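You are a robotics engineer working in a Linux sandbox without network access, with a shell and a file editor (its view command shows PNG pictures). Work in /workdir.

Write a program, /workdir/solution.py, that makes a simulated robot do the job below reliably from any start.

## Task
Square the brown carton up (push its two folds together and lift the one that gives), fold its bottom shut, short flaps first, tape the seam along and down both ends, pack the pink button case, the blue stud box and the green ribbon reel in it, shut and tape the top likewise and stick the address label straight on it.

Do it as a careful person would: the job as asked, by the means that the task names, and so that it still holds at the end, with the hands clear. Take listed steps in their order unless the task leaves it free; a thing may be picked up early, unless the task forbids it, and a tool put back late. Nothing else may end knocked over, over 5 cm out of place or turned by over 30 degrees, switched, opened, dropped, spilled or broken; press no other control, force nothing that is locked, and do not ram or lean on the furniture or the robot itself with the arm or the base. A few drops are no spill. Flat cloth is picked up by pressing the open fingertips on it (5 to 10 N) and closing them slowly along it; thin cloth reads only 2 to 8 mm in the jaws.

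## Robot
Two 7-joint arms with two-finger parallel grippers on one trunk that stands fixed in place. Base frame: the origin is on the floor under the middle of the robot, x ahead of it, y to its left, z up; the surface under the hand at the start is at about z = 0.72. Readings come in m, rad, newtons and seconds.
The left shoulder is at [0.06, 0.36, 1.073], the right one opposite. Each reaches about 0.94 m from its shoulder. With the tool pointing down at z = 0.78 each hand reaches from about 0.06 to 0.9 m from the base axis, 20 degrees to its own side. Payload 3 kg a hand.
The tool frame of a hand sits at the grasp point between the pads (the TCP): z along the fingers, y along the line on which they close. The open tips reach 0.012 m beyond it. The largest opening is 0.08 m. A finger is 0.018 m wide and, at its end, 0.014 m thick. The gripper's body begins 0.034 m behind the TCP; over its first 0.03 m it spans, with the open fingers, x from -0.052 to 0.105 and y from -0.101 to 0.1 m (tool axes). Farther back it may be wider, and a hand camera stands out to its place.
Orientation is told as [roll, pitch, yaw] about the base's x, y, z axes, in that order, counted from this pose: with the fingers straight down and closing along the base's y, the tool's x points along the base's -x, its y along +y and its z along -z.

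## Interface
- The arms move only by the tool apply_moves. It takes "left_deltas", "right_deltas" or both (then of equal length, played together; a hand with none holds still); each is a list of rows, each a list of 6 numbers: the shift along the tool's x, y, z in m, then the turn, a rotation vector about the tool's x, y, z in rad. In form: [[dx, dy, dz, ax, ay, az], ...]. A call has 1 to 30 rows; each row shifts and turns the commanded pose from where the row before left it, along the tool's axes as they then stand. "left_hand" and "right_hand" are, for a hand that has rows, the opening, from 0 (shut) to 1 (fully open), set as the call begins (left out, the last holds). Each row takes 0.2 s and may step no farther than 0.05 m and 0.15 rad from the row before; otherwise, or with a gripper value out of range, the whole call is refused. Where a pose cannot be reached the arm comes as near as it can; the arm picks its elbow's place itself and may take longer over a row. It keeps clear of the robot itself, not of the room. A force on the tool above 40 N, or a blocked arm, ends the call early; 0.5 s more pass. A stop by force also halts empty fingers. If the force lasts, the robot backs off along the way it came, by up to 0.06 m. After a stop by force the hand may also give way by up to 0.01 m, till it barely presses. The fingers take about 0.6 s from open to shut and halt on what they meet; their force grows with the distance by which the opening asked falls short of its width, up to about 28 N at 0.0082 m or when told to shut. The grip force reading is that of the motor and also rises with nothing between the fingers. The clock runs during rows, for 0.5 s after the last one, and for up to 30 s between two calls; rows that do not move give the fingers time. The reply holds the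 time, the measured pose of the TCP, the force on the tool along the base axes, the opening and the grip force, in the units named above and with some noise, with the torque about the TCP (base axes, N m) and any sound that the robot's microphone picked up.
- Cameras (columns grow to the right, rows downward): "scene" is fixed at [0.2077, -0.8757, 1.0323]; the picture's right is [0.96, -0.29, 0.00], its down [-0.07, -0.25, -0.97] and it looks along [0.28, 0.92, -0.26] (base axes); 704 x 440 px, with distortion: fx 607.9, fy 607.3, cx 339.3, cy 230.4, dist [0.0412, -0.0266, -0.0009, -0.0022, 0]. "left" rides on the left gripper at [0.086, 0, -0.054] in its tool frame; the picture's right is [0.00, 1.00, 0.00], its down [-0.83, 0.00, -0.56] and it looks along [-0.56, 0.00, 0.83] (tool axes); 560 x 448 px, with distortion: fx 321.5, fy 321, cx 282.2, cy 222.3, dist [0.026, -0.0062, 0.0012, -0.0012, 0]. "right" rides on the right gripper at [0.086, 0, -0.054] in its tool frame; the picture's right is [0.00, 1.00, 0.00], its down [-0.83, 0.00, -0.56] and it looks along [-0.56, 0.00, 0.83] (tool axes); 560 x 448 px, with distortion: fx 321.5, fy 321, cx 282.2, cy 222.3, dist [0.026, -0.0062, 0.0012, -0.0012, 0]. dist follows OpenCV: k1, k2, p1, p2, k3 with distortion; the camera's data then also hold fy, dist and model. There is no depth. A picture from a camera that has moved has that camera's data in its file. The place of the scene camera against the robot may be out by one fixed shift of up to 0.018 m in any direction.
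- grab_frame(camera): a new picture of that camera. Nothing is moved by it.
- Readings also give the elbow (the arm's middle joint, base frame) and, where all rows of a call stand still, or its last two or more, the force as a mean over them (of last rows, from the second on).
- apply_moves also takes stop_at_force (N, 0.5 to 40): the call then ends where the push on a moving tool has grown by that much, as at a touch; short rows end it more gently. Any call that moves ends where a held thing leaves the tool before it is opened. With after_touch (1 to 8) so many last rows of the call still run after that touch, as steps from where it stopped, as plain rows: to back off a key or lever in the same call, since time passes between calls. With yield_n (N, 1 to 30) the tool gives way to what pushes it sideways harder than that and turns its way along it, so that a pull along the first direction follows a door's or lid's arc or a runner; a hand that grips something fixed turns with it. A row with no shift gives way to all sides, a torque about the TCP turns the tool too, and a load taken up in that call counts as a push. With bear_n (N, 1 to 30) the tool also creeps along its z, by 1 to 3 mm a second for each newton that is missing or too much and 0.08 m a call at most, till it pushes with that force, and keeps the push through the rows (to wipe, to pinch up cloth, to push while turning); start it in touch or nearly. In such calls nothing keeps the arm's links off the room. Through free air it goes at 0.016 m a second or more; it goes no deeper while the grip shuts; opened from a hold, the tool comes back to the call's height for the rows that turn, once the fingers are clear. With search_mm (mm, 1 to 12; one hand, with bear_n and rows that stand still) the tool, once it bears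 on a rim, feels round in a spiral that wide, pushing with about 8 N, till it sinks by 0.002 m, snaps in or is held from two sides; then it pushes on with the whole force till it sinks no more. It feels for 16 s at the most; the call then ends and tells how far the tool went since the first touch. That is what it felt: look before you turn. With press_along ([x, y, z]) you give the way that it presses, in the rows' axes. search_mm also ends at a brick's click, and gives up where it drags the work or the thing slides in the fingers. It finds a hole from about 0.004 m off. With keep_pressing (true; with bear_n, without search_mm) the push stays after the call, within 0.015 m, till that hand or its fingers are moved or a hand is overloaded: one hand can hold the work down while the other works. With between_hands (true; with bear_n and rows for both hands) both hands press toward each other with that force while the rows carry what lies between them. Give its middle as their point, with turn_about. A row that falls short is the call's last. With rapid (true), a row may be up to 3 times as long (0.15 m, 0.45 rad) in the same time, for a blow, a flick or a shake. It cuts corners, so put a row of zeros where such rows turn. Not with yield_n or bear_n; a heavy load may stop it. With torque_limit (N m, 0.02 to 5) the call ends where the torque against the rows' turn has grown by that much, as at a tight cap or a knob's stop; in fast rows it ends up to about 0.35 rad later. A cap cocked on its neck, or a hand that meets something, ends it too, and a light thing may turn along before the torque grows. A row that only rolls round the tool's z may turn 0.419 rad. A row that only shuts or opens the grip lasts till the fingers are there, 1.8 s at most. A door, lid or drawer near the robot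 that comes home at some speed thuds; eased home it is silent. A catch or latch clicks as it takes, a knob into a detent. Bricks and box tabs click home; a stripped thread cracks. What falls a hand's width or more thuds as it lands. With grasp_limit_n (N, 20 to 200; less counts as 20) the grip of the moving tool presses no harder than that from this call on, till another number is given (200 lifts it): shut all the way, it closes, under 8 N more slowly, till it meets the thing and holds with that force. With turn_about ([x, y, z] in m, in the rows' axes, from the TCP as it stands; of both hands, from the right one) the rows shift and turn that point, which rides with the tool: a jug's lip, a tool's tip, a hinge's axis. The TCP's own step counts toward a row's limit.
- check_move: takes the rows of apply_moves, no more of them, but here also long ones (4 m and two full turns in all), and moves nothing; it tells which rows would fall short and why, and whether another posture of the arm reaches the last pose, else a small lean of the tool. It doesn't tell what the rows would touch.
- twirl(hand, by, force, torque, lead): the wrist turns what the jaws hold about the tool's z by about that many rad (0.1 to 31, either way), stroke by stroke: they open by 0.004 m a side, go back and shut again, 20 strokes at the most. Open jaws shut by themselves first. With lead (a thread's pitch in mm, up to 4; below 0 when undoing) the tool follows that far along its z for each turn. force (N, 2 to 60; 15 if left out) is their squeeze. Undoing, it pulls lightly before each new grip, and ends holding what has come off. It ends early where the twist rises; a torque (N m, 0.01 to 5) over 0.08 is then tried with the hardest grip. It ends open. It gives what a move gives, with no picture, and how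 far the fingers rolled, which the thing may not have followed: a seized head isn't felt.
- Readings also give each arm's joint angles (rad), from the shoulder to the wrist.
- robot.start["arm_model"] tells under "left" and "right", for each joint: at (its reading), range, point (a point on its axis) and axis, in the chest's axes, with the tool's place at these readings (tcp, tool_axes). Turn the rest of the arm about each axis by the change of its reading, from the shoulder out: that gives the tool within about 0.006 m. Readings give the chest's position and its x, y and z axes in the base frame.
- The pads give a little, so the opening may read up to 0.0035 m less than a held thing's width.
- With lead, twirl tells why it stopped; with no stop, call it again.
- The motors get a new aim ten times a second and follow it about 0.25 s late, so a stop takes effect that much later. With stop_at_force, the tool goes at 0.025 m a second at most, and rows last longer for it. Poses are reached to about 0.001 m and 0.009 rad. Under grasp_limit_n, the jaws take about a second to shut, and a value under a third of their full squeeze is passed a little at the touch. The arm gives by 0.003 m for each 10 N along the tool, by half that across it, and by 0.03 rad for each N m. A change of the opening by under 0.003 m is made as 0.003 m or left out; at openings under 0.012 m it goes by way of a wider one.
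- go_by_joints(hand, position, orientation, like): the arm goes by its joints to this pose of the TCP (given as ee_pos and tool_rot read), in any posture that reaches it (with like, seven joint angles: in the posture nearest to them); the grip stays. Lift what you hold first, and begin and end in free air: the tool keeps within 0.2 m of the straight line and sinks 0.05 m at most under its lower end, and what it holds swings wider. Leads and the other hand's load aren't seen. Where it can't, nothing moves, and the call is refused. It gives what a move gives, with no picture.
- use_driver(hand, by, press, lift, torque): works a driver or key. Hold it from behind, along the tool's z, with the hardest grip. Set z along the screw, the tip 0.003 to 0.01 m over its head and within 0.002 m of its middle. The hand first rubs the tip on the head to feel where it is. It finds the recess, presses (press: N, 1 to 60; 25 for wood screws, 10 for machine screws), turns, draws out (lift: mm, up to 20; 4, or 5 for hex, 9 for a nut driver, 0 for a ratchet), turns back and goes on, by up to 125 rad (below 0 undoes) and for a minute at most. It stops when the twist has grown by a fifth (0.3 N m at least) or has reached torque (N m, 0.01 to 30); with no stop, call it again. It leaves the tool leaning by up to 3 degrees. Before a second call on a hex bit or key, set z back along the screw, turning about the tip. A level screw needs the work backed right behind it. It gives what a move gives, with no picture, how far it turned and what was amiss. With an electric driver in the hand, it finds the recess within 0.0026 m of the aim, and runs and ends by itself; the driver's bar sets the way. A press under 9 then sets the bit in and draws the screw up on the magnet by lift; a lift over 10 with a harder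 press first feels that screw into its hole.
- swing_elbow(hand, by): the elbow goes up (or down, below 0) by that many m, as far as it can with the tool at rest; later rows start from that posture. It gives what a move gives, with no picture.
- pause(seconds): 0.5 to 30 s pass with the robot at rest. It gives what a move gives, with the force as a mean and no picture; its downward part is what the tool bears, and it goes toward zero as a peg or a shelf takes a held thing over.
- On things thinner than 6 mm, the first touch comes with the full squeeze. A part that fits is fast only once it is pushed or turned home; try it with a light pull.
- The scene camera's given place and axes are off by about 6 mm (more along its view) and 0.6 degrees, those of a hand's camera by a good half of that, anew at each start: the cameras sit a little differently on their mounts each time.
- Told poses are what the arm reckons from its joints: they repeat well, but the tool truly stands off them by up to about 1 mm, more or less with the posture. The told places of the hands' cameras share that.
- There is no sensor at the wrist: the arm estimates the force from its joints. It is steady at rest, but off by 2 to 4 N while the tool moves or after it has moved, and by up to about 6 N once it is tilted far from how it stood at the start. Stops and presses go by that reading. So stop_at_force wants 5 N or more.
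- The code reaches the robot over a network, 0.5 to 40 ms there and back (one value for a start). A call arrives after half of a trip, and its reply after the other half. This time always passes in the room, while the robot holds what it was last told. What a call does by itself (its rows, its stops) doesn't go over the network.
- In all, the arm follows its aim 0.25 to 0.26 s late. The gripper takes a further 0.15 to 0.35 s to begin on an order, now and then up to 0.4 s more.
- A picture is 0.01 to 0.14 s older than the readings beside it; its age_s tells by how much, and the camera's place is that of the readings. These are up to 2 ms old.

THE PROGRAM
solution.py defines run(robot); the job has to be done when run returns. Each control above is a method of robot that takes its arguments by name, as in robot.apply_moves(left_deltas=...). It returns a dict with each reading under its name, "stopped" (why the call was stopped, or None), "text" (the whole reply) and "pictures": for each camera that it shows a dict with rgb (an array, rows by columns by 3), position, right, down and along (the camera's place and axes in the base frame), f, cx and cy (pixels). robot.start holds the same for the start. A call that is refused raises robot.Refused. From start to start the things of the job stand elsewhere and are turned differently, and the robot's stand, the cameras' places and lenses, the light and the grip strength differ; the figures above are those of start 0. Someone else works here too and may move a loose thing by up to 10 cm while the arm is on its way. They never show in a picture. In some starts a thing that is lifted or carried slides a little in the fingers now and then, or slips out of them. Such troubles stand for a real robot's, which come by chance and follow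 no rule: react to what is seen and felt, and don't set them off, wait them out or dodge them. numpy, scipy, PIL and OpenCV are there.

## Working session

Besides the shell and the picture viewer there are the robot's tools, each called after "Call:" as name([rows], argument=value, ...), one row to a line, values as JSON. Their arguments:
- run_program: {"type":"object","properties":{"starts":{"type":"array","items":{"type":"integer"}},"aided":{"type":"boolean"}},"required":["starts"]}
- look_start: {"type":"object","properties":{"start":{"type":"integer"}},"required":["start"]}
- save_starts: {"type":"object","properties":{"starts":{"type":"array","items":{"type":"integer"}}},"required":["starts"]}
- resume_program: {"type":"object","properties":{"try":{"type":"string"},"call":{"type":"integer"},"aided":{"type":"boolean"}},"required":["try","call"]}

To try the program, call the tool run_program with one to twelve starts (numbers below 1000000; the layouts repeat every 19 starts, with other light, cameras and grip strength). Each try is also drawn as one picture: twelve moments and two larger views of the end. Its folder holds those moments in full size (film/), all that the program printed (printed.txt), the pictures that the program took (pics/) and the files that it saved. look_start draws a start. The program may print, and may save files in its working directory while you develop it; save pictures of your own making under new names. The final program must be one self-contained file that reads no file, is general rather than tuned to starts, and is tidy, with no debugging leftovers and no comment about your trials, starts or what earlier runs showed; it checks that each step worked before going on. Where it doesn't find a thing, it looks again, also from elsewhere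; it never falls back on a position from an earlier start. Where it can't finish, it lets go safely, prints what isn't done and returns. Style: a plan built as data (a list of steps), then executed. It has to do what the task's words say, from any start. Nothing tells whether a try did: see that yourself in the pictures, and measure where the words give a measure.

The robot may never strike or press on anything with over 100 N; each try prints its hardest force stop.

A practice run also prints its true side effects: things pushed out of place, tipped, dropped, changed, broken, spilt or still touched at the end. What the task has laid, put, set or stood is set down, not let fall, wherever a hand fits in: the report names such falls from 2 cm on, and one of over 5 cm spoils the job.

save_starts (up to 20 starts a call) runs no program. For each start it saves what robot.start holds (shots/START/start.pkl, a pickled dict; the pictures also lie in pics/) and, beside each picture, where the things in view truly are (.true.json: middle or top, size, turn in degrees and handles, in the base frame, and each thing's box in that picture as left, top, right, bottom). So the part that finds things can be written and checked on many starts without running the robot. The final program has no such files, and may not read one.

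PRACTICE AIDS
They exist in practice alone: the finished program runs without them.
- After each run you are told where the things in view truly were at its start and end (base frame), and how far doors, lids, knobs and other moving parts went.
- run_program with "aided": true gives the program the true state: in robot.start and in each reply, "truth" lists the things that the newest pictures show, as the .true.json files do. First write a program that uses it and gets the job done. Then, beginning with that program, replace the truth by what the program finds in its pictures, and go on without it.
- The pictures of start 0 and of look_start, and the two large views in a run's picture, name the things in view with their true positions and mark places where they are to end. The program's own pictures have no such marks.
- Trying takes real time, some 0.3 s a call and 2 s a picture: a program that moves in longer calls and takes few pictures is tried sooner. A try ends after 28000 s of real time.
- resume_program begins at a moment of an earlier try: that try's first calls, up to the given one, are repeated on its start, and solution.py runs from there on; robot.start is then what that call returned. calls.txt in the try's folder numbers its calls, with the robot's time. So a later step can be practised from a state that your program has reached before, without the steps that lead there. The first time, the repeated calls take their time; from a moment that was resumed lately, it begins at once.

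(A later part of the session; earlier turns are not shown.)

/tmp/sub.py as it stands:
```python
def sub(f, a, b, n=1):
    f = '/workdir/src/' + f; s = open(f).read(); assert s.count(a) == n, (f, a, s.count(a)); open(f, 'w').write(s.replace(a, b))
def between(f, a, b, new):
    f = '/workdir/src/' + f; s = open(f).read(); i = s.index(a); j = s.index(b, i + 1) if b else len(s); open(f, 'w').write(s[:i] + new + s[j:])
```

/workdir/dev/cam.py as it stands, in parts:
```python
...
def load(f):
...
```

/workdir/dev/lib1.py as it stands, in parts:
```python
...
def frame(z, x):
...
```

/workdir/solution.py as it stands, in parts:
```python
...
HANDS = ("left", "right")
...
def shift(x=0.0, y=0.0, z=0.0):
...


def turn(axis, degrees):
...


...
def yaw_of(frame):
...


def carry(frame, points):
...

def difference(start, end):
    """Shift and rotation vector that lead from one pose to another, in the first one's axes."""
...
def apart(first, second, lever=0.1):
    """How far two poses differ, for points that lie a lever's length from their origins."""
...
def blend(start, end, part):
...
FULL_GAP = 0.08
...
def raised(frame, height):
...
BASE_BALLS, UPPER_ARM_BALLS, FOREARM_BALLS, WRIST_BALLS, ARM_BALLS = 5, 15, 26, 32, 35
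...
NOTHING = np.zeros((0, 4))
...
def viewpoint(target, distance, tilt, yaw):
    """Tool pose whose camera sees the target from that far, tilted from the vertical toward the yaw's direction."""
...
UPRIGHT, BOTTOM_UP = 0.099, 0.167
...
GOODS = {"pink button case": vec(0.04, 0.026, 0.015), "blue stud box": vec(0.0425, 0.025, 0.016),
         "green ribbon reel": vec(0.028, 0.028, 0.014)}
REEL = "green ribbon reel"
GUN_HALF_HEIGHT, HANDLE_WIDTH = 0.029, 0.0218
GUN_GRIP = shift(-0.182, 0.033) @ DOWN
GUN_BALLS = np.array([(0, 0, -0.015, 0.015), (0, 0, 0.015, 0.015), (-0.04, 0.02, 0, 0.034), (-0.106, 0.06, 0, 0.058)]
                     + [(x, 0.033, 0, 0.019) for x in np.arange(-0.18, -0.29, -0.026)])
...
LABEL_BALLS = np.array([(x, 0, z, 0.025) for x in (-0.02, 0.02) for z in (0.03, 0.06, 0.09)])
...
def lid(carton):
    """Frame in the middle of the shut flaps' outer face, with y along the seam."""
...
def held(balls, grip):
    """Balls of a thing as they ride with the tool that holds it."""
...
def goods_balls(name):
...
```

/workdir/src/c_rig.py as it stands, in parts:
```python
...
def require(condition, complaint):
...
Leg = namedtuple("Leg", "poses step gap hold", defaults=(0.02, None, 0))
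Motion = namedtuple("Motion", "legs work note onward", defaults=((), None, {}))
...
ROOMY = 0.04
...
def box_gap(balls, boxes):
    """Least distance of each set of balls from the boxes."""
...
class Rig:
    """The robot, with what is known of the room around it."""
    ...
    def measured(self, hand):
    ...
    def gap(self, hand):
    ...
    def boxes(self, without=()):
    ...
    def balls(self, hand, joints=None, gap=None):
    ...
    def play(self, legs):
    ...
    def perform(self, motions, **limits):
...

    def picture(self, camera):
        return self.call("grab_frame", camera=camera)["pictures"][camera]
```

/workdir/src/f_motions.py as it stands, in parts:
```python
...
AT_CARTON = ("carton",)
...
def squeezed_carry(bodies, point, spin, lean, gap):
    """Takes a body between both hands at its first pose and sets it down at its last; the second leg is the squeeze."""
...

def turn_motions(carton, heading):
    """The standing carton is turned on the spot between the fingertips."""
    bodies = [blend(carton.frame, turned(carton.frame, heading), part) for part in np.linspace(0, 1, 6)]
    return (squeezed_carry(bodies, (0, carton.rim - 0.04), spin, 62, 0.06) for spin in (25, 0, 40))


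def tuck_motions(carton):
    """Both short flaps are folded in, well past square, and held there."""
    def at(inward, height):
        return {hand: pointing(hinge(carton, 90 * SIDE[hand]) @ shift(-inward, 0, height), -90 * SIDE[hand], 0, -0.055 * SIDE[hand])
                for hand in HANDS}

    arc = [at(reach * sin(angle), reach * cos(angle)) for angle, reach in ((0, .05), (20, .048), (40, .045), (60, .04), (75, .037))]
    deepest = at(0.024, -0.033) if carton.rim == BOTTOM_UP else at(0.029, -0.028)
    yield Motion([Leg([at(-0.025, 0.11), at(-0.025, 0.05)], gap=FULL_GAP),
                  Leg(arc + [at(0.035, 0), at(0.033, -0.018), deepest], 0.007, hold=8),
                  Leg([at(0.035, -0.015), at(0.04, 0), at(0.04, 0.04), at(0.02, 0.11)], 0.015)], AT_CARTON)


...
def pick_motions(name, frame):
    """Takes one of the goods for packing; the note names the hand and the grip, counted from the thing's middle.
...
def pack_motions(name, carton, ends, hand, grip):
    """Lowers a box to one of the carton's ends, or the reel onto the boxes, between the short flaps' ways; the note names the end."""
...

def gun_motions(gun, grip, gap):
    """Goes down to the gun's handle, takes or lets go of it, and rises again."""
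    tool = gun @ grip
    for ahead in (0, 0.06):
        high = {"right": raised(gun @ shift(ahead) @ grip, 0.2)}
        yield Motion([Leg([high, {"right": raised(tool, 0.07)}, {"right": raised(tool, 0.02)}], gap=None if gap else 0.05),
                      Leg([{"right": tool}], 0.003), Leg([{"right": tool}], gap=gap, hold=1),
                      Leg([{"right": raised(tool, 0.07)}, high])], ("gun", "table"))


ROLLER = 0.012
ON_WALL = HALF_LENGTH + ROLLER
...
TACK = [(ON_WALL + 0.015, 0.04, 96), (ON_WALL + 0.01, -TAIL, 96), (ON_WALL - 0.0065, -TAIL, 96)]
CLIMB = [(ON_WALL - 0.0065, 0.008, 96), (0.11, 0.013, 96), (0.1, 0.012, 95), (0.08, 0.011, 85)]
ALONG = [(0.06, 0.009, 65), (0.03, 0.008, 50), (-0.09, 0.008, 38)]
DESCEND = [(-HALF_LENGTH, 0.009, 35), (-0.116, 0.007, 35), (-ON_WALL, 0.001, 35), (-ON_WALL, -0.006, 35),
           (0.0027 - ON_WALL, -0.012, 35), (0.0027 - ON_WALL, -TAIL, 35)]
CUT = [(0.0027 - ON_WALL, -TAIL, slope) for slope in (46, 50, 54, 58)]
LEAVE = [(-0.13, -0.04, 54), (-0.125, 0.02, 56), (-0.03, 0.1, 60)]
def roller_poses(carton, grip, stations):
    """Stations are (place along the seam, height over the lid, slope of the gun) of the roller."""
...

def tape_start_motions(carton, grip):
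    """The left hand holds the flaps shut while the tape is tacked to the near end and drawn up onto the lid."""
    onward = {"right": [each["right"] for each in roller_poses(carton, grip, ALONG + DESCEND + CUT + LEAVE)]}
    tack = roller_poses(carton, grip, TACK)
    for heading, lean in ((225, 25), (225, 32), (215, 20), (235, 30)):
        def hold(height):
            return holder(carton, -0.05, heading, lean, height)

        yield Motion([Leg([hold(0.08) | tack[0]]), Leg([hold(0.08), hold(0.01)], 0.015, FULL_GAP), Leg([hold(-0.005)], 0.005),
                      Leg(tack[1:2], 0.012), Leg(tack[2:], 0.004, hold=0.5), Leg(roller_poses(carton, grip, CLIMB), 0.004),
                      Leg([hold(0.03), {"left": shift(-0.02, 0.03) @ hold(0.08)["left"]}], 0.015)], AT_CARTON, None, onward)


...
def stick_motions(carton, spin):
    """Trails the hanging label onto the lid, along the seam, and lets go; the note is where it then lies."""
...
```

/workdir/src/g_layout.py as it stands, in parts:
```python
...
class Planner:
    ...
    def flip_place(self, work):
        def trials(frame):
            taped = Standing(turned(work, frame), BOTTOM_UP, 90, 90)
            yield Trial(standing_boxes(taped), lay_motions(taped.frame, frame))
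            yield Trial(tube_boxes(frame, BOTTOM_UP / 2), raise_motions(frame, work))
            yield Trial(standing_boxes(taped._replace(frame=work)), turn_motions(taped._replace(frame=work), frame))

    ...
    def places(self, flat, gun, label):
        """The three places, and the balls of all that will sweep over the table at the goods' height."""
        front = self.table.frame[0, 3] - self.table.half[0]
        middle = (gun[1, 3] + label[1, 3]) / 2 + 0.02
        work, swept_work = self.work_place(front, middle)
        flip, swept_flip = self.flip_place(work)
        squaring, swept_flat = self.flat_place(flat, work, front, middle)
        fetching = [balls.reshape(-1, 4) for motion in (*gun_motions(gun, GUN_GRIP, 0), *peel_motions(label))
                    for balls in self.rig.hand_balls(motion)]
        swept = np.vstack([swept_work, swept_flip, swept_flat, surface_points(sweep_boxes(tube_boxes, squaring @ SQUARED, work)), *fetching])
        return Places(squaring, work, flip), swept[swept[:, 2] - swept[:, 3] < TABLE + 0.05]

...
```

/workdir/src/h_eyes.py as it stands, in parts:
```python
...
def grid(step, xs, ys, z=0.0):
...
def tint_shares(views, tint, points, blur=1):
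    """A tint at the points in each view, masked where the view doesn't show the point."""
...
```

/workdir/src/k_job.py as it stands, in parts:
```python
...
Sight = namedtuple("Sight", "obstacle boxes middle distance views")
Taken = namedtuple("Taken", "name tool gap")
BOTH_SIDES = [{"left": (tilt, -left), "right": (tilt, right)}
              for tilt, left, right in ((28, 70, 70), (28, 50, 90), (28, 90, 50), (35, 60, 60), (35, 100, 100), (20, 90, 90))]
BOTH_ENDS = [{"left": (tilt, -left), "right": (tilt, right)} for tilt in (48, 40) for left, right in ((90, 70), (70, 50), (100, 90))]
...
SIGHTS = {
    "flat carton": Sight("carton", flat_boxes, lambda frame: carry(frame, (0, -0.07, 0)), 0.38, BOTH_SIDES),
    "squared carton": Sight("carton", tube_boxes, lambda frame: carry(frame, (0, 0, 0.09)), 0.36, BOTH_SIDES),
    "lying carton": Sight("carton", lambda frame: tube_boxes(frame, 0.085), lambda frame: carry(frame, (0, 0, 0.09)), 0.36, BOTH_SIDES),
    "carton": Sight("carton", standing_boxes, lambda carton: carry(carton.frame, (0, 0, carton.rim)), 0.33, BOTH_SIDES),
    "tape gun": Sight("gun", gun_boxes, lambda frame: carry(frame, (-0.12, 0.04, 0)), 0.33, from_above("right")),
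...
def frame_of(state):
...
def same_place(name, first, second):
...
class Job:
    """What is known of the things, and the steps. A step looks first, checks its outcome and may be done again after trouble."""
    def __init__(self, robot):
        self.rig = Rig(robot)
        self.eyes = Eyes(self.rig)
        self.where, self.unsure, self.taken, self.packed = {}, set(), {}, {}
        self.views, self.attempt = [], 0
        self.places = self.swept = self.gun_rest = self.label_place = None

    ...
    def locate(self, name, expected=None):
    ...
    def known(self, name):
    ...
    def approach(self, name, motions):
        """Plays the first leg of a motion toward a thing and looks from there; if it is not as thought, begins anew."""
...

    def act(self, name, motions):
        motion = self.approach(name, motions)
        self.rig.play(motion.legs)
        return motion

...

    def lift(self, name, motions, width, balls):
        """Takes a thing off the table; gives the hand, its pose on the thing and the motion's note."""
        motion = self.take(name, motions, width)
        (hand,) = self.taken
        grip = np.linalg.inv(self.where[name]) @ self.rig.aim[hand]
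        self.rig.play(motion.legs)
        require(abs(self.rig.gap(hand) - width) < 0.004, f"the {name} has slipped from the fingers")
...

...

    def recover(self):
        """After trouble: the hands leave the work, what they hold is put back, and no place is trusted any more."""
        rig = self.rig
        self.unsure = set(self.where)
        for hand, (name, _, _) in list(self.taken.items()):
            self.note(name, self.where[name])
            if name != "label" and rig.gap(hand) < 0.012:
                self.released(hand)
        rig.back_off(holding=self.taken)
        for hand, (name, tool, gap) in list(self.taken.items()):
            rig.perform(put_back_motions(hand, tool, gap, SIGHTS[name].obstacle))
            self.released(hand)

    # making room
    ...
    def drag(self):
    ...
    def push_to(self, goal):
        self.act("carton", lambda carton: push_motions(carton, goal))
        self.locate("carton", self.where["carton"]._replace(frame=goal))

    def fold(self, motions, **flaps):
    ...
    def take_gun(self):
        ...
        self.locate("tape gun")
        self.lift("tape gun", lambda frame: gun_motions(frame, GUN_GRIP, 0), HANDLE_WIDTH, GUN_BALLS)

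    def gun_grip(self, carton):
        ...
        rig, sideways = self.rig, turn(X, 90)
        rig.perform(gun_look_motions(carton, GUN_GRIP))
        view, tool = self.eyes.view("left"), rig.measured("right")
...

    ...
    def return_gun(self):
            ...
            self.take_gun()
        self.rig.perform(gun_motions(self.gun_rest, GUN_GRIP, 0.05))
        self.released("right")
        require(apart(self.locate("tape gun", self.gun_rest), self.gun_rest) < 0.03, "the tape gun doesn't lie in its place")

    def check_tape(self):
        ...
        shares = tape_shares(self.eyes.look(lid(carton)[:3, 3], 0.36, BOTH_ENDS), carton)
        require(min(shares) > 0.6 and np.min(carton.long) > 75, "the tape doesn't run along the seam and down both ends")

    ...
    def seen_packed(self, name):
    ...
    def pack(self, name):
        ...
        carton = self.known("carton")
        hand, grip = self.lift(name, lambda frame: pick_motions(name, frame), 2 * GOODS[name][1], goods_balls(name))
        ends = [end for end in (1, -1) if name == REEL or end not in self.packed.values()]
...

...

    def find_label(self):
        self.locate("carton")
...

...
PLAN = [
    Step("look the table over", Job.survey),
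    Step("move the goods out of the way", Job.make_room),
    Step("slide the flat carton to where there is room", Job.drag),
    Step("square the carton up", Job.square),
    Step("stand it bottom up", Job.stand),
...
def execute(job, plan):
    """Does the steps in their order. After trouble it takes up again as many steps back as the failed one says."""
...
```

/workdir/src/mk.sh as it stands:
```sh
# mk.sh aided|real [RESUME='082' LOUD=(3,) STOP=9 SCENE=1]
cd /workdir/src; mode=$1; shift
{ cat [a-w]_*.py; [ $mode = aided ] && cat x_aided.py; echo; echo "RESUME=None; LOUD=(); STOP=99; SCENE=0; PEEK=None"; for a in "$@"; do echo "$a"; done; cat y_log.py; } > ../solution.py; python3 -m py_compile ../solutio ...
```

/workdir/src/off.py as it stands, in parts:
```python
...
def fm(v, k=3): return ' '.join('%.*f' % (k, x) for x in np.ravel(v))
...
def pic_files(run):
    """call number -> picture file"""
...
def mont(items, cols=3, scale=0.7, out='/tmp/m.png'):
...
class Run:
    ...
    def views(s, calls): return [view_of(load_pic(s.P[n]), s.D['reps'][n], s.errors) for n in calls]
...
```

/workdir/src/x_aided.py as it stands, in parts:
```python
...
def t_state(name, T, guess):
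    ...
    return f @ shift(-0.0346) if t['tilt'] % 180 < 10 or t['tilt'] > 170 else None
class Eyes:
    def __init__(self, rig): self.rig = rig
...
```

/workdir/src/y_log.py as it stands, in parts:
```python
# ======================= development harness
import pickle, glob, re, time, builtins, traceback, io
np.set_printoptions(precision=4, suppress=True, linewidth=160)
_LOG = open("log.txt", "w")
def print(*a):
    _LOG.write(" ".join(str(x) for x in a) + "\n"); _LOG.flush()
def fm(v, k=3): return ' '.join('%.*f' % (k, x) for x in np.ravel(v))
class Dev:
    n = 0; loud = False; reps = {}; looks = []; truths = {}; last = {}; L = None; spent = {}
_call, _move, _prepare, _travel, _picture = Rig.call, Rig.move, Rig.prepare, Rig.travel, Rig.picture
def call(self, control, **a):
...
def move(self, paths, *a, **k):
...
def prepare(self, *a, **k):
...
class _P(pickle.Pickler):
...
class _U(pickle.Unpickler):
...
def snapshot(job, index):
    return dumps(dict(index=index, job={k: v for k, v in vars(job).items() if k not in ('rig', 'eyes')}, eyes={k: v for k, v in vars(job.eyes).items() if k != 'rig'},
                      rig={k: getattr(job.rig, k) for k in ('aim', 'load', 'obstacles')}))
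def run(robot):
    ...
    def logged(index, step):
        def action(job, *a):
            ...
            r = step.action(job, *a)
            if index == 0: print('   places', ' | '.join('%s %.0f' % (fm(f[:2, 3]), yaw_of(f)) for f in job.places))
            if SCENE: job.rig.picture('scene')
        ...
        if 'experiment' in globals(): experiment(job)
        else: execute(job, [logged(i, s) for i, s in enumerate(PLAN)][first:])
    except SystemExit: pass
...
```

```bash
cd /workdir/src; cat > /tmp/e.py <<'E'
exec(open('/tmp/sub.py').read())
between('k_job.py','    def act(self, name, motions):','    def recover(self):','''    def handle(self, name, legs):
        """Plays legs in which a thing may be taken or let go, and checks that it is between the fingers meanwhile."""
        rig = self.rig
        for leg in legs:
            hand = next(iter(leg.poses[-1]))
            opening = rig.gap(hand)
            rig.play([leg])
            if leg.gap:
                self.released(hand)
            elif name in WIDTHS and (leg.gap == 0 or hand in self.taken):
                require(abs(rig.gap(hand) - WIDTHS[name]) < 0.004, f"the {name} is not between the fingers")
                self.taken.setdefault(hand, Taken(name, rig.aim[hand], opening))

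    def act(self, name, motions):
        motion = self.approach(name, motions)
        self.handle(name, motion.legs)
        return motion

    def lift(self, name, motions, balls):
        """Takes a thing off the table; gives the hand, and its pose on the thing."""
        self.act(name, motions)
        (hand, taken), = self.taken.items()
        grip = np.linalg.inv(self.where[name]) @ taken.tool
        self.rig.load[hand] = held(balls, grip)
        del self.rig.obstacles[SIGHTS[name].obstacle]
        return hand, grip

    def set_down(self, name, motions):
        motion = self.rig.prepare(motions)
        self.handle(name, motion.legs)
        return motion.note

    def released(self, hand):
        self.taken.pop(hand, None)
        self.rig.load[hand] = NOTHING

''')
sub('k_job.py','''Taken = namedtuple("Taken", "name tool gap")
''','''Taken = namedtuple("Taken", "name tool gap")
WIDTHS = {"tape gun": HANDLE_WIDTH, "label": 0.0, **{name: 2 * half[1] for name, half in GOODS.items()}}
''')
sub('k_job.py','''            if name != "label" and rig.gap(hand) < 0.012:
''','''            if rig.gap(hand) < WIDTHS[name] / 2:
''')
sub('k_job.py','''            rig.perform(put_back_motions(hand, tool, gap, SIGHTS[name].obstacle))
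            self.released(hand)
''','''            rig.perform(put_back_motions(hand, tool, gap, SIGHTS[name].obstacle))
            self.released(hand)
''')
sub('k_job.py','''        rig = self.rig
        legs = self.approach("flat carton", square_motions).legs
''','''        rig = self.rig
        if self.attempt:
            self.drag()
        legs = self.approach("flat carton", square_motions).legs
''')
sub('k_job.py','''        self.locate("carton", self.where["carton"]._replace(frame=goal))
''','''        require(apart(self.locate("carton", self.where["carton"]._replace(frame=goal)).frame, goal) < 0.025, "the carton didn't go along")
''')
sub('k_job.py','GUN_GRIP, 0), HANDLE_WIDTH, GUN_BALLS)','GUN_GRIP, 0), GUN_BALLS)')
sub('k_job.py','''        self.rig.perform(gun_motions(self.gun_rest, GUN_GRIP, 0.05))
        self.released("right")
''','''        self.set_down("tape gun", gun_motions(self.gun_rest, GUN_GRIP, 0.05))
''')
sub('k_job.py','min(shares) > 0.6 and np.min(carton.long) > 75,','min(shares) > 0.6,')
between('k_job.py','        hand, grip = self.lift(name, lambda frame: pick_motions','    def find_label','''        hand, _ = self.lift(name, lambda frame: pick_motions(name, frame), goods_balls(name))
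        ends = [end for end in (1, -1) if name == REEL or end not in self.packed.values()]
        self.set_down(name, pack_motions(name, carton, ends, hand, grip))
        require(self.seen_packed(name), f"the {name} is not in the carton")

    def peel(self):
        self.known("carton")
        self.locate("label")
        self.label_spin = self.act("label", peel_motions).note
        self.rig.load["left"] = LABEL_BALLS
        points = carry(self.where["label"], grid(0.005, (-0.02, 0.05), (-0.03, 0.03)))
        require(tint_shares([self.eyes.view("left")], paper, points).filled(0).mean() < 0.4, "the label is still on the feeder")

    def stick(self):
        self.label_place = self.set_down("label", stick_motions(self.where["carton"], self.label_spin))

''')
sub('k_job.py','self.gun_rest = self.label_place = None','self.gun_rest = self.label_spin = self.label_place = None')
# lift: the motion's note names the hand and the grip
between('k_job.py','    def lift(self','    def set_down','''    def lift(self, name, motions, balls):
        """Takes a thing off the table, by a motion whose note names the hand and the grip."""
        hand, grip = self.act(name, motions).note
        self.rig.load[hand] = held(balls, grip)
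        del self.rig.obstacles[SIGHTS[name].obstacle]
        return hand, grip

''')
sub('k_job.py','hand, _ = self.lift(name','hand, grip = self.lift(name')
between('f_motions.py','def gun_motions(','ROLLER = 0.012','''def put_back_motions(hand, tool, gap, work):
    last = {hand: raised(tool, 0.001)}
    for height in (0.15, 0.08):
        high = {hand: raised(tool, height)}
        yield Motion([Leg([high, {hand: raised(tool, 0.02)}]), Leg([last], 0.004), Leg([last], gap=gap, hold=1), Leg([high])], (work,))


def gun_motions(gun, gap):
    """Goes down to the gun's handle, takes or lets go of it, and rises again."""
    def at(height, ahead=0.0):
        return {"right": raised(gun @ shift(ahead) @ GUN_GRIP, height)}

    for ahead in (0, 0.06):
        yield Motion([Leg([at(0.2, ahead), at(0.08)], gap=None if gap else 0.05), Leg([at(0.02)]), Leg([at(0)], 0.003),
                      Leg([at(0)], gap=gap, hold=1), Leg([at(0.08), at(0.2, ahead)])], ("gun", "table"), ("right", GUN_GRIP))


''')
sub('k_job.py','gun_motions(frame, GUN_GRIP, 0)','gun_motions(frame, 0)')
sub('k_job.py','gun_motions(self.gun_rest, GUN_GRIP, 0.05)','gun_motions(self.gun_rest, 0.05)')
sub('g_layout.py','gun_motions(gun, GUN_GRIP, 0)','gun_motions(gun, 0)')
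between('f_motions.py','def turn_motions(','def tuck_motions','''def push_motions(carton, goal):
    """The standing carton is slid and turned between the fingertips, which keep clear of short flaps that stand up."""
    bodies = [blend(carton.frame, goal, part) for part in np.linspace(0, 1, 6)]
    leans = (62,) if np.min(carton.short) > 60 else (25, 12)
    return (squeezed_carry(bodies, (0, carton.rim - 0.04), spin, lean, 0.06) for lean in leans for spin in (25, 0, 40))


''')
sub('g_layout.py','turn_motions(taped._replace(frame=work), frame))','push_motions(taped._replace(frame=work), taped.frame))')
between('f_motions.py','def tape_start_motions(','    tack = roller_poses(carton, grip, TACK)','''def gun_look_motions(carton):
    """The left hand's camera looks at the gun's handle, across the fingers that hold it, where the tape begins."""
    first, *onward = (each["right"] for each in roller_poses(carton, GUN_GRIP, TACK + CLIMB + ALONG + DESCEND + CUT))
    handle = carry(first @ np.linalg.inv(GUN_GRIP), (-0.23, 0.033, 0))
    for tilt, heading in itertools.product((80, 65), (-90, -75, -105, -60)):
        yield Motion([Leg([{"left": viewpoint(handle, 0.3, tilt, yaw_of(carton.frame) + heading), "right": first}])],
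                     AT_CARTON, None, {"right": onward})


def tape_start_motions(carton, grip):
    """The left hand holds the flaps shut while the tape is tacked to the near end and drawn up onto the lid."""
    onward = {"right": [each["right"] for each in roller_poses(carton, grip, ALONG + DESCEND + CUT + LEAVE)]}
''')
sub('k_job.py','gun_look_motions(carton, GUN_GRIP)','gun_look_motions(carton)')
sub('c_rig.py','''    def picture(self, camera):''','''    def back_off(self, holding):
        """The hands leave whatever they touch: one that holds something goes up, an empty one first opens and draws back."""
        self.aim, paths = {hand: self.measured(hand) for hand in HANDS}, {}
        for hand in HANDS:
            if hand in holding:
                paths[hand] = [self.aim[hand], raised(self.aim[hand], 0.1)]
            elif box_gap(self.balls(hand)[:, ARM_BALLS:], self.boxes())[0] < ROOMY:
                self.move({hand: [self.aim[hand]]}, min(self.gap(hand) + 0.014, FULL_GAP))
                paths[hand] = [self.aim[hand] @ shift(z=-0.03), raised(self.aim[hand] @ shift(z=-0.03), 0.08)]
        if paths:
            self.move(paths, step=0.01)

    def picture(self, camera):''')
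# harness
between('x_aided.py','class Eyes:',None,'')
sub('y_log.py','''Rig.call, Rig.move''','''_view, _recognise, _discover, _tape_shares, _place_inside, _is_gone = Eyes.view, recognise, discover, tape_shares, place_inside, is_gone
def view(self, hand):
    v = _view(self, hand); v.n = Dev.n; return v
def truth_of(name, views, guess):
    T = {}
    for v in views: T.update(Dev.truths.get(v.n, {}))
    try: return t_state(name, T, guess), T
    except Exception: return None, T
def offs(a, b, name=''):
    d = np.linalg.inv(frame_of(a)) @ frame_of(b); return fm(d[:2, 3] * 1000, 0) + ('' if name == REEL else ' %.1f' % yaw_of(d))
_find_fit = find_fit
def find_fit(*a, **k): Dev.fit = _find_fit(*a, **k); return Dev.fit
def recognise(name, views, guess, **k):
    r = _recognise(name, views, guess, **k); f = Dev.fit; s, T = truth_of(name, views, guess); kind = 'confirm' if sys._getframe(1).f_code.co_name == 'approach' else 'find'
    Dev.looks.append((kind, name, [v.n for v in views], guess, s, f))
    if name == 'held gun' and 'red tape gun' in T: t = T['red tape gun']; print('   gun truth', t['centre'], t['yaw'], t['tilt'], 'fit', fm(carry(f.frame, (-0.1415, 0, -0.0505))))
    bad = s is not None and r[1] is not None and apart(frame_of(s), f.frame, 0 if name == REEL else 0.1) > 0.005
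    if kind == 'find' and (r[1] is not None or len(Dev.rivals) < 2) or kind == 'confirm' and not same_place(name, guess, r[1]) or bad:
        print('   %s %d %s s%.2f/%.2f off %s' % (kind, Dev.n, name.split()[0], f.support, f.score, offs(guess, f.frame, name)), fm(f.angles, 0), 'NONE' if r[1] is None else '', ('ERR ' + offs(s, f.frame, name)) if bad else '')
    return r
_identify = Job.identify
def identify(self, guesses): Dev.rivals = guesses; return _identify(self, guesses)
def discover(name, views, table):
    f = _discover(name, views, table); s = None if name == 'leaflet' else truth_of(name, views, f)[0]
    if f is None or Dev.step or s is not None and apart(s, f, 0 if name == REEL else 0.1) > 0.004: print('   discover', name, None if f is None else fm(f[:2, 3]), '' if s is None or f is None else 'err ' + offs(s, f))
    return f
def tape_shares(*a): r = _tape_shares(*a); print('   tape', Dev.n, fm(r, 2)); return r
def place_inside(*a): r = _place_inside(*a); print('   inside', Dev.n, r and fm(r)); return r
def is_gone(name, *a):
    r = _is_gone(name, *a)
    if r: print('   GONE', Dev.n, name)
    return r
Eyes.view, Job.identify = view, identify
Rig.call, Rig.move''')
sub('y_log.py','import pickle, glob,','import sys, pickle, glob,')
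sub('y_log.py',"if k not in ('rig', 'eyes')}, eyes","if k not in ('rig', 'eyes', 'views')}, eyes")
sub('y_log.py','''_LOG.write(" ".join(str(x) for x in a) + "\\n"); _LOG.flush()''','''_LOG.write(" ".join(str(x) for x in a) + "\\n"); _LOG.flush()
    if str(a[0]).startswith(("Could", "Not done", "The carton", "Traceback")): builtins.print(*a)''')
sub('y_log.py','''if index == 0: print('   places', ' | '.join('%s %.0f' % (fm(f[:2, 3]), yaw_of(f)) for f in job.places))''','''if index == 0: print('   places', ' | '.join('%s %.0f' % (fm(f[:2, 3]), yaw_of(f)) for f in job.places), 'clutter', [fm(b.frame[:2, 3], 2) + ' ' + fm(b.half[:2], 2) for b in job.rig.obstacles['clutter']])''')
sub('y_log.py','''else: execute(job, [logged(i, s) for i, s in enumerate(PLAN)][first:])''','''else: execute(job, [logged(i, s) for i, s in enumerate(PLAN)][first:])''')
E
python3 /tmp/e.py; sed -i 's/\[ $mode = aided \] && cat x_aided.py/cat x_aided.py/' mk.sh; bash mk.sh real STOP=1 && python3 -m pyflakes ../solution.py 2>/dev/null | head
cat > /tmp/c.py <<'E'
exec(open('/workdir/src/off.py').read())
for rn in sys.argv[1:]:
    R=Run(rn); print('--',rn); where={}; carton=None
    for kind,name,calls,guess,s,*_ in R.D['looks']:
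        if s is None or kind=='grip': continue
        V=R.views(calls); t=time.time()
        if kind=='confirm':
            f=find_fit(name,V,s); d=difference(frame_of(s),f.frame)[[0,1,5]]*(1000,1000,57.3); ok=same_place(name,s,recognise(name,V,s)[1])
            print(' ' if ok else '!',calls[0],name[:6],fm(d,0),'s%.2f'%f.support,fm(f.angles,0),'%.1fs'%((time.time()-t)/2),flush=True)
        elif name=='carton':
            o=[fm(tape_shares(V,s),2)] if np.min(s.long)>75 else []
            if s.rim==UPRIGHT and np.max(s.long)<0:
                for g in GOODS:
                    cells = grid(0.004, (-0.06, 0.061), (-0.096, 0.097), 0.065 if g == REEL else 0.037)
                    o.append('%d %s'%((tint_shares(V, LOOKS[g].tint, carry(s.frame, cells)).max(0).filled(0) > 0.5).sum(),fm(place_inside(g,V,s) or 9)))
            if calls[0]>495 and s.rim==UPRIGHT and np.min(s.long)>75:
                f=find_fit('stuck label',V,lid(s)@turn(Z,90),0.06); o.append('label %s s%.2f'%(fm(difference(lid(s)@turn(Z,90),f.frame)[[0,1,5]]*(1000,1000,57.3),1),f.support))
            if o: print('   ',calls[0],o)
E
OMP_NUM_THREADS=1 python3 /tmp/c.py 087_start1 > /tmp/o1 2>&1 & OMP_NUM_THREADS=1 python3 /tmp/c.py 087_start16 > /tmp/o2 2>&1; wait; cat /tmp/o1 /tmp/o2
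```

```text
-- 087_start1
  30 green  1 -0 -8 s0.47  0.2s
  49 flat c 2 -1 0 s0.32  0.6s
  65 flat c 2 0 1 s0.31  0.7s
  94 square 1 -2 -1 s0.31 87 0.9s
  118 carton 1 0 1 s0.30 0 0 1 2 88 2.3s
  134 carton 0 0 0 s0.33 -44 1 93 96 90 2.1s
  153 tape g 1 -0 -0 s0.25  0.3s
    209 ['1.00 1.00 1.00']
  218 carton 3 1 -2 s0.17 90 90 97 97 89 0.8s
    246 ['1.00 1.00 1.00']
  256 carton 2 2 1 s0.26 89 89 98 97 88 0.9s
! 277 lying  1 -8 0 s0.26 95 0.5s
  297 carton -1 0 -1 s0.32 1 1 -1 -1 89 2.0s
    308 ['0 9.000', '0 9.000', '0 9.000']
  315 pink b -2 -1 -1 s0.10  1.0s
    332 ['60 0.047', '0 9.000', '0 9.000']
  338 blue s 3 0 0 s0.33  0.3s
    355 ['55 0.049', '281 -0.051', '0 9.000']
  361 green  1 -1 -0 s0.45  0.2s
    379 ['30 0.065', '234 -0.059', '167 0.002']
  387 carton 0 1 -0 s0.30 -60 -59 -0 -0 89 2.3s
    395 ['0 9.000', '97 -0.053', '152 0.006']
  403 carton -0 0 -2 s0.39 -58 -58 85 84 87 2.0s
  424 tape g 2 -1 0 s0.25  0.4s
    480 ['1.00 1.00 1.00']
  493 label 1 -0 1 s0.36  0.2s
    512 ['0.41 1.00 1.00', 'label 1.1 24.9 0.4 s0.44']
    524 ['0.41 1.00 1.00', 'label 1.2 24.8 0.3 s0.44']
-- 087_start16
  38 flat c -0 -2 -0 s0.32  0.7s
  56 flat c -2 -5 -1 s0.33  0.6s
  86 square 0 1 -0 s0.31 91 0.9s
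  107 carton 1 2 -0 s0.25 0 0 2 2 90 2.3s
  127 carton 0 1 0 s0.31 -50 -0 94 98 91 2.2s
! 146 tape g 6 1 0 s0.26  0.3s
    201 ['0.97 0.00 1.00']
! 209 carton -10 0 0 s0.16 91 90 97 97 90 0.7s
    237 ['0.96 0.50 1.00']
  247 carton 1 1 0 s0.29 90 90 97 97 88 0.8s
  268 lying  -1 -1 0 s0.21 92 0.6s
  288 carton 1 -0 -0 s0.28 0 1 0 0 89 2.0s
    299 ['0 9.000', '0 9.000', '0 9.000']
  306 pink b 2 -1 1 s0.18  0.9s
    323 ['81 0.050', '0 9.000', '0 9.000']
  329 blue s 5 -1 -1 s0.28  0.4s
    345 ['71 0.051', '322 -0.048', '0 9.000']
  353 green  0 1 -0 s0.25  0.2s
    373 ['41 0.062', '238 -0.061', '193 -0.001']
  383 carton -0 -1 -1 s0.27 -60 -58 0 -0 87 2.3s
    391 ['0 9.000', '109 -0.057', '171 0.001']
  399 carton -0 -0 -0 s0.38 -57 -56 85 84 88 1.9s
  419 tape g 5 0 -0 s0.28  0.3s
    475 ['1.00 1.00 1.00']
! 486 label 6 -3 1 s0.29  0.2s
    507 ['0.41 1.00 1.00', 'label -1.9 24.9 -0.2 s0.37']
    519 ['0.41 1.00 1.00', 'label -2.0 25.4 -0.3 s0.39']Traceback (most recent call last):
  File "/tmp/e.py", line 154, in <module>
    sub('y_log.py','''Rig.call, Rig.move''','''_view, _recognise, _discover, _tape_shares, _place_inside, _is_gone = Eyes.view, recognise, discover, tape_shares, place_inside, is_gone
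    ~~~^^^^^^^^^^^^^^^^^^^^^^^^^^^^^^^^^^^^^^^^^^^^^^^^^^^^^^^^^^^^^^^^^^^^^^^^^^^^^^^^^^^^^^^^^^^^^^^^^^^^^^^^^^^^^^^^^^^^^^^^^^^^^^^^^^^^^^^^^^^^^^^^^^^^^^^^^^^^^^^^^^^^^^^^^^^^^^^^
    def view(self, hand):
    ^^^^^^^^^^^^^^^^^^^^^
    ...<30 lines>...
    Eyes.view, Job.identify = view, identify
    ^^^^^^^^^^^^^^^^^^^^^^^^^^^^^^^^^^^^^^^^
    Rig.call, Rig.move''')
    ^^^^^^^^^^^^^^^^^^^^^^
  File "<string>", line 2, in sub
AssertionError: ('/workdir/src/y_log.py', 'Rig.call, Rig.move', 2)
```

```bash
cd /workdir/src; python3 - <<'E'
s=open('/tmp/e.py').read()
i=s.index("sub('y_log.py','''Rig.call, Rig.move'''")
s="exec(open('/tmp/sub.py').read())\n"+s[i:].replace("sub('y_log.py','''Rig.call, Rig.move'''","sub('y_log.py','''class _P(pickle.Pickler):'''").replace("Rig.call, Rig.move''')","class _P(pickle.Pickler):''')")
s+="\nsub('k_job.py','0.04) < 0.006','0.04) < 0.008')\nsub('h_eyes.py','found.sum() > 20','found.sum() > 10')\n"
exec(s)
E
bash mk.sh real STOP=1; cat > /tmp/a.py <<'E'
exec(open('/workdir/src/off.py').read())
P=pic_files('087_start16')
mont([(n,cv2.imread(P[n])[20:330,130:480]) for n in (201,237,475,202)],cols=4,scale=1.0)
E
python3 /tmp/a.py
```

```text
(no output)
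```

View /tmp/m.png

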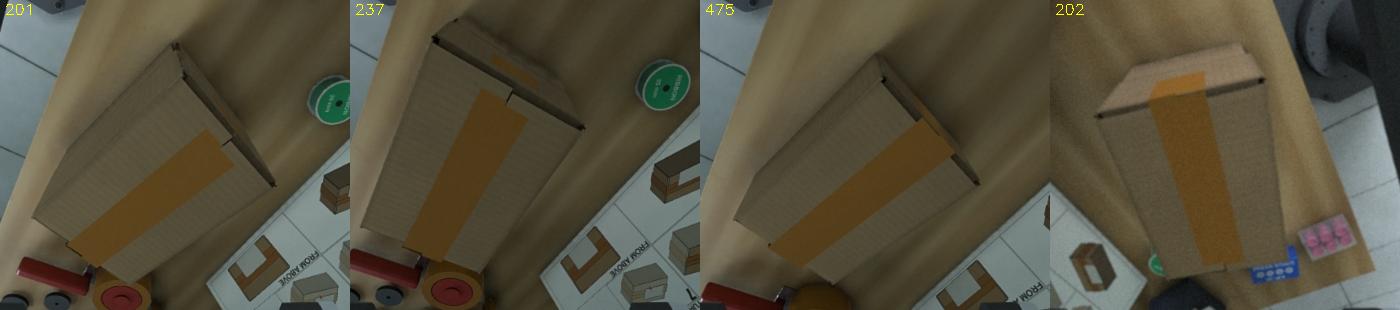

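Call:
run_program(starts=[19,21,30,34], aided=true)

```text
start 19: the program ran to its end; ended at 40 s after 36 calls; force stops 0; side effects: none; picture: runs/090_start19/film.png
truly, at the start (base frame, m): pink button case middle [0.303, 0.1, 0.735], turned 17.0 degrees; brown carton inside top [0.385, -0.12, 0.793], turned -90.0 degrees; blue stud box middle [0.452, 0.155, 0.736], turned -157.0 degrees; green ribbon reel middle [0.607, -0.04, 0.734], turned -70.0 degrees; address label middle [0.557, 0.095, 0.795], turned -90.0 degrees; label feeder middle [0.583, 0.095, 0.757], turned -90.0 degrees; leaflet middle [0.743, -0.21, 0.853], turned -90.0 degrees; red tape gun middle [0.461, -0.476, 0.749], turned 10.0 degrees; brown carton back top flap middle [0.511, -0.26, 0.731], turned to 0.0 degrees (shut 90.0, open 0.0); brown carton back wall middle [0.427, -0.26, 0.731], turned to 178.0 degrees (shut 90.0, open 0.0); red thread cone middle [0.582, -0.618, 0.774], turned -90.0 degrees; brown carton front top flap middle [0.511, -0.12, 0.722], turned to 0.0 degrees (shut 90.0, open 0.0); brown carton back bottom flap middle [0.343, -0.26, 0.731], turned to 0.0 degrees (shut 90.0, open 0.0); brown carton left top flap middle [0.507, -0.085, 0.728], turned to 0.0 degrees (shut 90.0, open 0.0); brown carton left wall middle [0.427, -0.085, 0.728], turned to 2.0 degrees (shut 90.0, open 0.0); rubber pad middle [0.412, -0.622, 0.724], turned -90.0 degrees
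truly, at the end (base frame, m): pink button case middle [0.303, 0.1, 0.735], turned 17.0 degrees; brown carton inside top [0.385, -0.12, 0.793], turned -90.0 degrees; blue stud box middle [0.452, 0.155, 0.736], turned -157.0 degrees; green ribbon reel middle [0.607, -0.04, 0.734], turned -70.0 degrees; address label middle [0.557, 0.095, 0.795], turned -90.0 degrees; blue thread cone middle [0.502, -0.66, 0.774], turned -90.0 degrees; yellow thread cone middle [0.582, -0.703, 0.774], turned -90.0 degrees; rubber pad middle [0.417, -0.71, 0.724], turned -90.0 degrees; red thread cone middle [0.582, -0.618, 0.774], turned -90.0 degrees; rubber pad middle [0.412, -0.622, 0.724], turned -90.0 degrees; rubber pad middle [0.337, -0.67, 0.724], turned -90.0 degrees; guide arm middle [0.404, -0.878, 0.73], turned -87.0 degrees; thread stand base middle [0.539, -0.88, 0.762], turned -90.0 degrees; red tape gun middle [0.461, -0.476, 0.749], turned 10.0 degrees; leaflet middle [0.743, -0.88, 0.853], turned -90.0 degrees
truly, parts that move: brown carton back top flap turns from 90 (shut) to 0 (open) degrees: 0 at the start, 0 to 0 on the way, 0 at the end; brown carton back wall turns from 90 (shut) to 0 (open) degrees: 178 at the start, 178 to 178 on the way, 178 at the end; brown carton front top flap turns from 90 (shut) to 0 (open) degrees: 0 at the start, 0 to 0 on the way, 0 at the end; brown carton back bottom flap turns from 90 (shut) to 0 (open) degrees: 0 at the start, 0 to 0 on the way, 0 at the end; brown carton left top flap turns from 90 (shut) to 0 (open) degrees: 0 at the start, 0 to 0 on the way, 0 at the end; brown carton left wall turns from 90 (shut) to 0 (open) degrees: 2 at the start, 2 to 2 on the way, 2 at the end; brown carton left bottom flap turns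 from 90 (shut) to 0 (open) degrees: 0 at the start, 0 to 0 on the way, 0 at the end; brown carton front bottom flap turns from 90 (shut) to 0 (open) degrees: 0 at the start, 0 to 0 on the way, 0 at the end

start 21: the program ran to its end; ended at 258 s after 139 calls; force stops 1, the hardest at 42 N; side effects: none; picture: runs/090_start21/film.png
truly, at the start (base frame, m): brown carton middle [0.419, -0.117, 0.722], turned -93.0 degrees; pink button case middle [0.354, 0.129, 0.735], turned -8.0 degrees; brown carton inside top [0.377, -0.115, 0.793], turned -93.0 degrees; blue stud box middle [0.46, 0.068, 0.736], turned -85.0 degrees; green ribbon reel middle [0.58, -0.077, 0.734], turned 78.0 degrees; address label middle [0.551, 0.104, 0.795], turned -94.0 degrees; label feeder middle [0.577, 0.102, 0.757], turned -94.0 degrees; brown carton back top flap middle [0.496, -0.261, 0.731], turned to 0.0 degrees (shut 90.0, open 0.0); leaflet middle [0.73, -0.221, 0.853], turned -90.0 degrees; brown carton back wall middle [0.412, -0.257, 0.731], turned to 178.0 degrees (shut 90.0, open 0.0); brown carton front top flap middle [0.503, -0.121, 0.722], turned to 0.0 degrees (shut 90.0, open 0.0); brown carton left top flap middle [0.501, -0.086, 0.728], turned to 0.0 degrees (shut 90.0, open 0.0); brown carton left wall middle [0.421, -0.082, 0.728], turned to 2.0 degrees (shut 90.0, open 0.0); red tape gun middle [0.437, -0.456, 0.749], turned 14.0 degrees; brown carton back bottom flap middle [0.328, -0.252, 0.731], turned to 0.0 degrees (shut 90.0, open 0.0); brown carton left bottom flap middle [0.341, -0.078, 0.728], turned to 0.0 degrees (shut 90.0, open 0.0)
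truly, at the end (base frame, m): brown carton middle [0.419, -0.117, 0.722], turned -93.0 degrees; pink button case middle [0.354, 0.129, 0.735], turned -8.0 degrees; brown carton inside top [0.377, -0.115, 0.793], turned -93.0 degrees; blue stud box middle [0.46, 0.068, 0.736], turned -85.0 degrees; green ribbon reel middle [0.58, -0.077, 0.734], turned 78.0 degrees; address label middle [0.551, 0.104, 0.795], turned -94.0 degrees; red tape gun middle [0.437, -0.456, 0.749], turned 14.0 degrees; brown carton right wall middle [0.41, -0.292, 0.724], turned to 2.0 degrees (shut 90.0, open 0.0); blue thread cone middle [0.502, -0.66, 0.774], turned -90.0 degrees; brown carton right top flap middle [0.49, -0.296, 0.724], turned to -0.0 degrees (shut 90.0, open 0.0)
truly, parts that move: brown carton back top flap turns from 90 (shut) to 0 (open) degrees: 0 at the start, 0 to 0 on the way, 0 at the end; brown carton back wall turns from 90 (shut) to 0 (open) degrees: 178 at the start, 178 to 178 on the way, 178 at the end; brown carton front top flap turns from 90 (shut) to 0 (open) degrees: 0 at the start, 0 to 0 on the way, 0 at the end; brown carton left top flap turns from 90 (shut) to 0 (open) degrees: 0 at the start, 0 to 0 on the way, 0 at the end; brown carton left wall turns from 90 (shut) to 0 (open) degrees: 2 at the start, 2 to 2 on the way, 2 at the end; brown carton back bottom flap turns from 90 (shut) to 0 (open) degrees: 0 at the start, 0 to 0 on the way, 0 at the end; brown carton left bottom flap turns from 90 (shut) to 0 (open) degrees: 0 at the start, 0 to 0 on the way, 0 at the end; brown carton front bottom flap turns from 90 (shut) to 0 (open) degrees: 0 at the start, 0 to 0 on the way, 0 at the end
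Could not look the table over: there is no room on the table to work in
Could not look the table over: there is no room on the table to work in
Could not look the table over: there is no room on the table to work in
Could not look the table over: stopped (right hand): the force on the tool passed its limit at 42 N (the readings are from after the stop); the commanded pose is now the measured one
Not done: look the table over; move the goods out of the way; slide the flat carton to where there is room; square the carton up; stand it bottom up; fold the short bottom flaps in; fold the long bottom flaps down; take the tape gun; tape the bottom; put the tape gun back; check the bottom tape; set the carton straight; lay it on its side; stand it upright; spread the long top flaps; pack the pink button case; pack the blue stud box; pack the green ribbon reel; fold the short top flaps in; fold the long top flaps down; take the tape gun; tape the top; put the tape gun back; check the top tape; peel the label off; lay the label on the carton; press the label down

start 30: the program ran to its end; ended at 41 s after 36 calls; force stops 0; side effects: none; picture: runs/090_start30/film.png
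truly, at the start (base frame, m): brown carton middle [0.488, -0.144, 0.722], turned -88.0 degrees; pink button case middle [0.484, 0.016, 0.735], turned 172.0 degrees; brown carton inside top [0.446, -0.145, 0.793], turned -88.0 degrees; blue stud box middle [0.47, 0.094, 0.736], turned 172.0 degrees; green ribbon reel middle [0.654, -0.007, 0.734], turned 152.0 degrees; address label middle [0.697, 0.121, 0.795], turned -91.0 degrees; label feeder middle [0.723, 0.12, 0.757], turned -91.0 degrees; brown carton back wall middle [0.492, -0.284, 0.731], turned to 178.0 degrees (shut 90.0, open 0.0); brown carton back bottom flap middle [0.408, -0.286, 0.731], turned to 0.0 degrees (shut 90.0, open 0.0); brown carton back top flap middle [0.576, -0.281, 0.731], turned to 0.0 degrees (shut 90.0, open 0.0); red tape gun middle [0.555, -0.477, 0.749], turned 9.0 degrees; brown carton front bottom flap middle [0.404, -0.146, 0.722], turned to 0.0 degrees (shut 90.0, open 0.0); brown carton left wall middle [0.487, -0.109, 0.728], turned to 2.0 degrees (shut 90.0, open 0.0); brown carton front top flap middle [0.572, -0.141, 0.722], turned to 0.0 degrees (shut 90.0, open 0.0); brown carton left bottom flap middle [0.407, -0.111, 0.728], turned to 0.0 degrees (shut 90.0, open 0.0); brown carton left top flap middle [0.567, -0.106, 0.728], turned to 0.0 degrees (shut 90.0, open 0.0)
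truly, at the end (base frame, m): brown carton middle [0.488, -0.144, 0.722], turned -88.0 degrees; pink button case middle [0.484, 0.016, 0.735], turned 172.0 degrees; brown carton inside top [0.446, -0.145, 0.793], turned -88.0 degrees; blue stud box middle [0.47, 0.094, 0.736], turned 172.0 degrees; green ribbon reel middle [0.654, -0.007, 0.734], turned 152.0 degrees; address label middle [0.697, 0.121, 0.795], turned -91.0 degrees; rubber pad middle [0.437, -0.67, 0.724], turned -90.0 degrees; blue thread cone middle [0.602, -0.66, 0.774], turned -90.0 degrees; rubber pad middle [0.517, -0.71, 0.724], turned -90.0 degrees; rubber pad middle [0.512, -0.622, 0.724], turned -90.0 degrees; guide arm middle [0.504, -0.878, 0.73], turned -87.0 degrees; yellow thread cone middle [0.682, -0.703, 0.774], turned -90.0 degrees; red thread cone middle [0.682, -0.618, 0.774], turned -90.0 degrees; thread stand base middle [0.639, -0.88, 0.762], turned -90.0 degrees; red tape gun middle [0.555, -0.477, 0.749], turned 9.0 degrees
truly, parts that move: brown carton back wall turns from 90 (shut) to 0 (open) degrees: 178 at the start, 178 to 178 on the way, 178 at the end; brown carton back bottom flap turns from 90 (shut) to 0 (open) degrees: 0 at the start, 0 to 0 on the way, 0 at the end; brown carton back top flap turns from 90 (shut) to 0 (open) degrees: 0 at the start, 0 to 0 on the way, 0 at the end; brown carton front bottom flap turns from 90 (shut) to 0 (open) degrees: 0 at the start, 0 to 0 on the way, 0 at the end; brown carton left wall turns from 90 (shut) to 0 (open) degrees: 2 at the start, 2 to 2 on the way, 2 at the end; brown carton front top flap turns from 90 (shut) to 0 (open) degrees: 0 at the start, 0 to 0 on the way, 0 at the end; brown carton left bottom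 flap turns from 90 (shut) to 0 (open) degrees: 0 at the start, 0 to 0 on the way, 0 at the end; brown carton left top flap turns from 90 (shut) to 0 (open) degrees: 0 at the start, 0 to 0 on the way, 0 at the end

start 34: the program ran to its end; ended at 42 s after 37 calls; force stops 0; side effects: none; picture: runs/090_start34/film.png
truly, at the start (base frame, m): pink button case middle [0.326, -0.024, 0.735], turned -61.0 degrees; brown carton inside top [0.319, -0.235, 0.793], turned -86.0 degrees; blue stud box middle [0.443, -0.007, 0.736], turned 131.0 degrees; green ribbon reel middle [0.574, -0.21, 0.734], turned -80.0 degrees; address label middle [0.546, 0.005, 0.795], turned -92.0 degrees; label feeder middle [0.572, 0.004, 0.757], turned -92.0 degrees; red tape gun middle [0.448, -0.554, 0.749], turned 18.0 degrees; brown carton right top flap middle [0.452, -0.402, 0.724], turned to -0.0 degrees (shut 90.0, open 0.0); brown carton back top flap middle [0.454, -0.366, 0.731], turned to 0.0 degrees (shut 90.0, open 0.0); brown carton back wall middle [0.37, -0.372, 0.731], turned to 178.0 degrees (shut 90.0, open 0.0); red thread cone middle [0.582, -0.718, 0.774], turned -90.0 degrees; blue thread cone middle [0.502, -0.76, 0.774], turned -90.0 degrees; brown carton back bottom flap middle [0.287, -0.377, 0.731], turned to 0.0 degrees (shut 90.0, open 0.0); rubber pad middle [0.412, -0.722, 0.724], turned -90.0 degrees; brown carton left top flap middle [0.439, -0.192, 0.728], turned to 0.0 degrees (shut 90.0, open 0.0); leaflet middle [0.743, -0.31, 0.853], turned -90.0 degrees
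truly, at the end (base frame, m): pink button case middle [0.326, -0.024, 0.735], turned -61.0 degrees; brown carton inside top [0.319, -0.235, 0.793], turned -86.0 degrees; blue stud box middle [0.443, -0.007, 0.736], turned 131.0 degrees; green ribbon reel middle [0.574, -0.21, 0.734], turned -80.0 degrees; address label middle [0.546, 0.005, 0.795], turned -92.0 degrees; blue thread cone middle [0.502, -0.76, 0.774], turned -90.0 degrees; red thread cone middle [0.582, -0.718, 0.774], turned -90.0 degrees; yellow thread cone middle [0.582, -0.803, 0.774], turned -90.0 degrees; rubber pad middle [0.412, -0.722, 0.724], turned -90.0 degrees; rubber pad middle [0.417, -0.81, 0.724], turned -90.0 degrees; rubber pad middle [0.337, -0.77, 0.724], turned -90.0 degrees; red tape gun middle [0.448, -0.554, 0.749], turned 18.0 degrees; guide arm middle [0.404, -0.978, 0.73], turned -87.0 degrees; thread stand base middle [0.539, -0.98, 0.762], turned -90.0 degrees
truly, parts that move: brown carton right top flap turns from 90 (shut) to 0 (open) degrees: -0 at the start, -0 to -0 on the way, -0 at the end; brown carton back top flap turns from 90 (shut) to 0 (open) degrees: 0 at the start, 0 to 0 on the way, 0 at the end; brown carton back wall turns from 90 (shut) to 0 (open) degrees: 178 at the start, 178 to 178 on the way, 178 at the end; brown carton back bottom flap turns from 90 (shut) to 0 (open) degrees: 0 at the start, 0 to 0 on the way, 0 at the end; brown carton left top flap turns from 90 (shut) to 0 (open) degrees: 0 at the start, 0 to 0 on the way, 0 at the end; brown carton front top flap turns from 90 (shut) to 0 (open) degrees: 0 at the start, 0 to 0 on the way, 0 at the end; brown carton left wall turns from 90 (shut) to 0 (open) degrees: 2 at the start, 2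 to 2 on the way, 2 at the end; brown carton front bottom flap turns from 90 (shut) to 0 (open) degrees: 0 at the start, 0 to 0 on the way, 0 at the end
```

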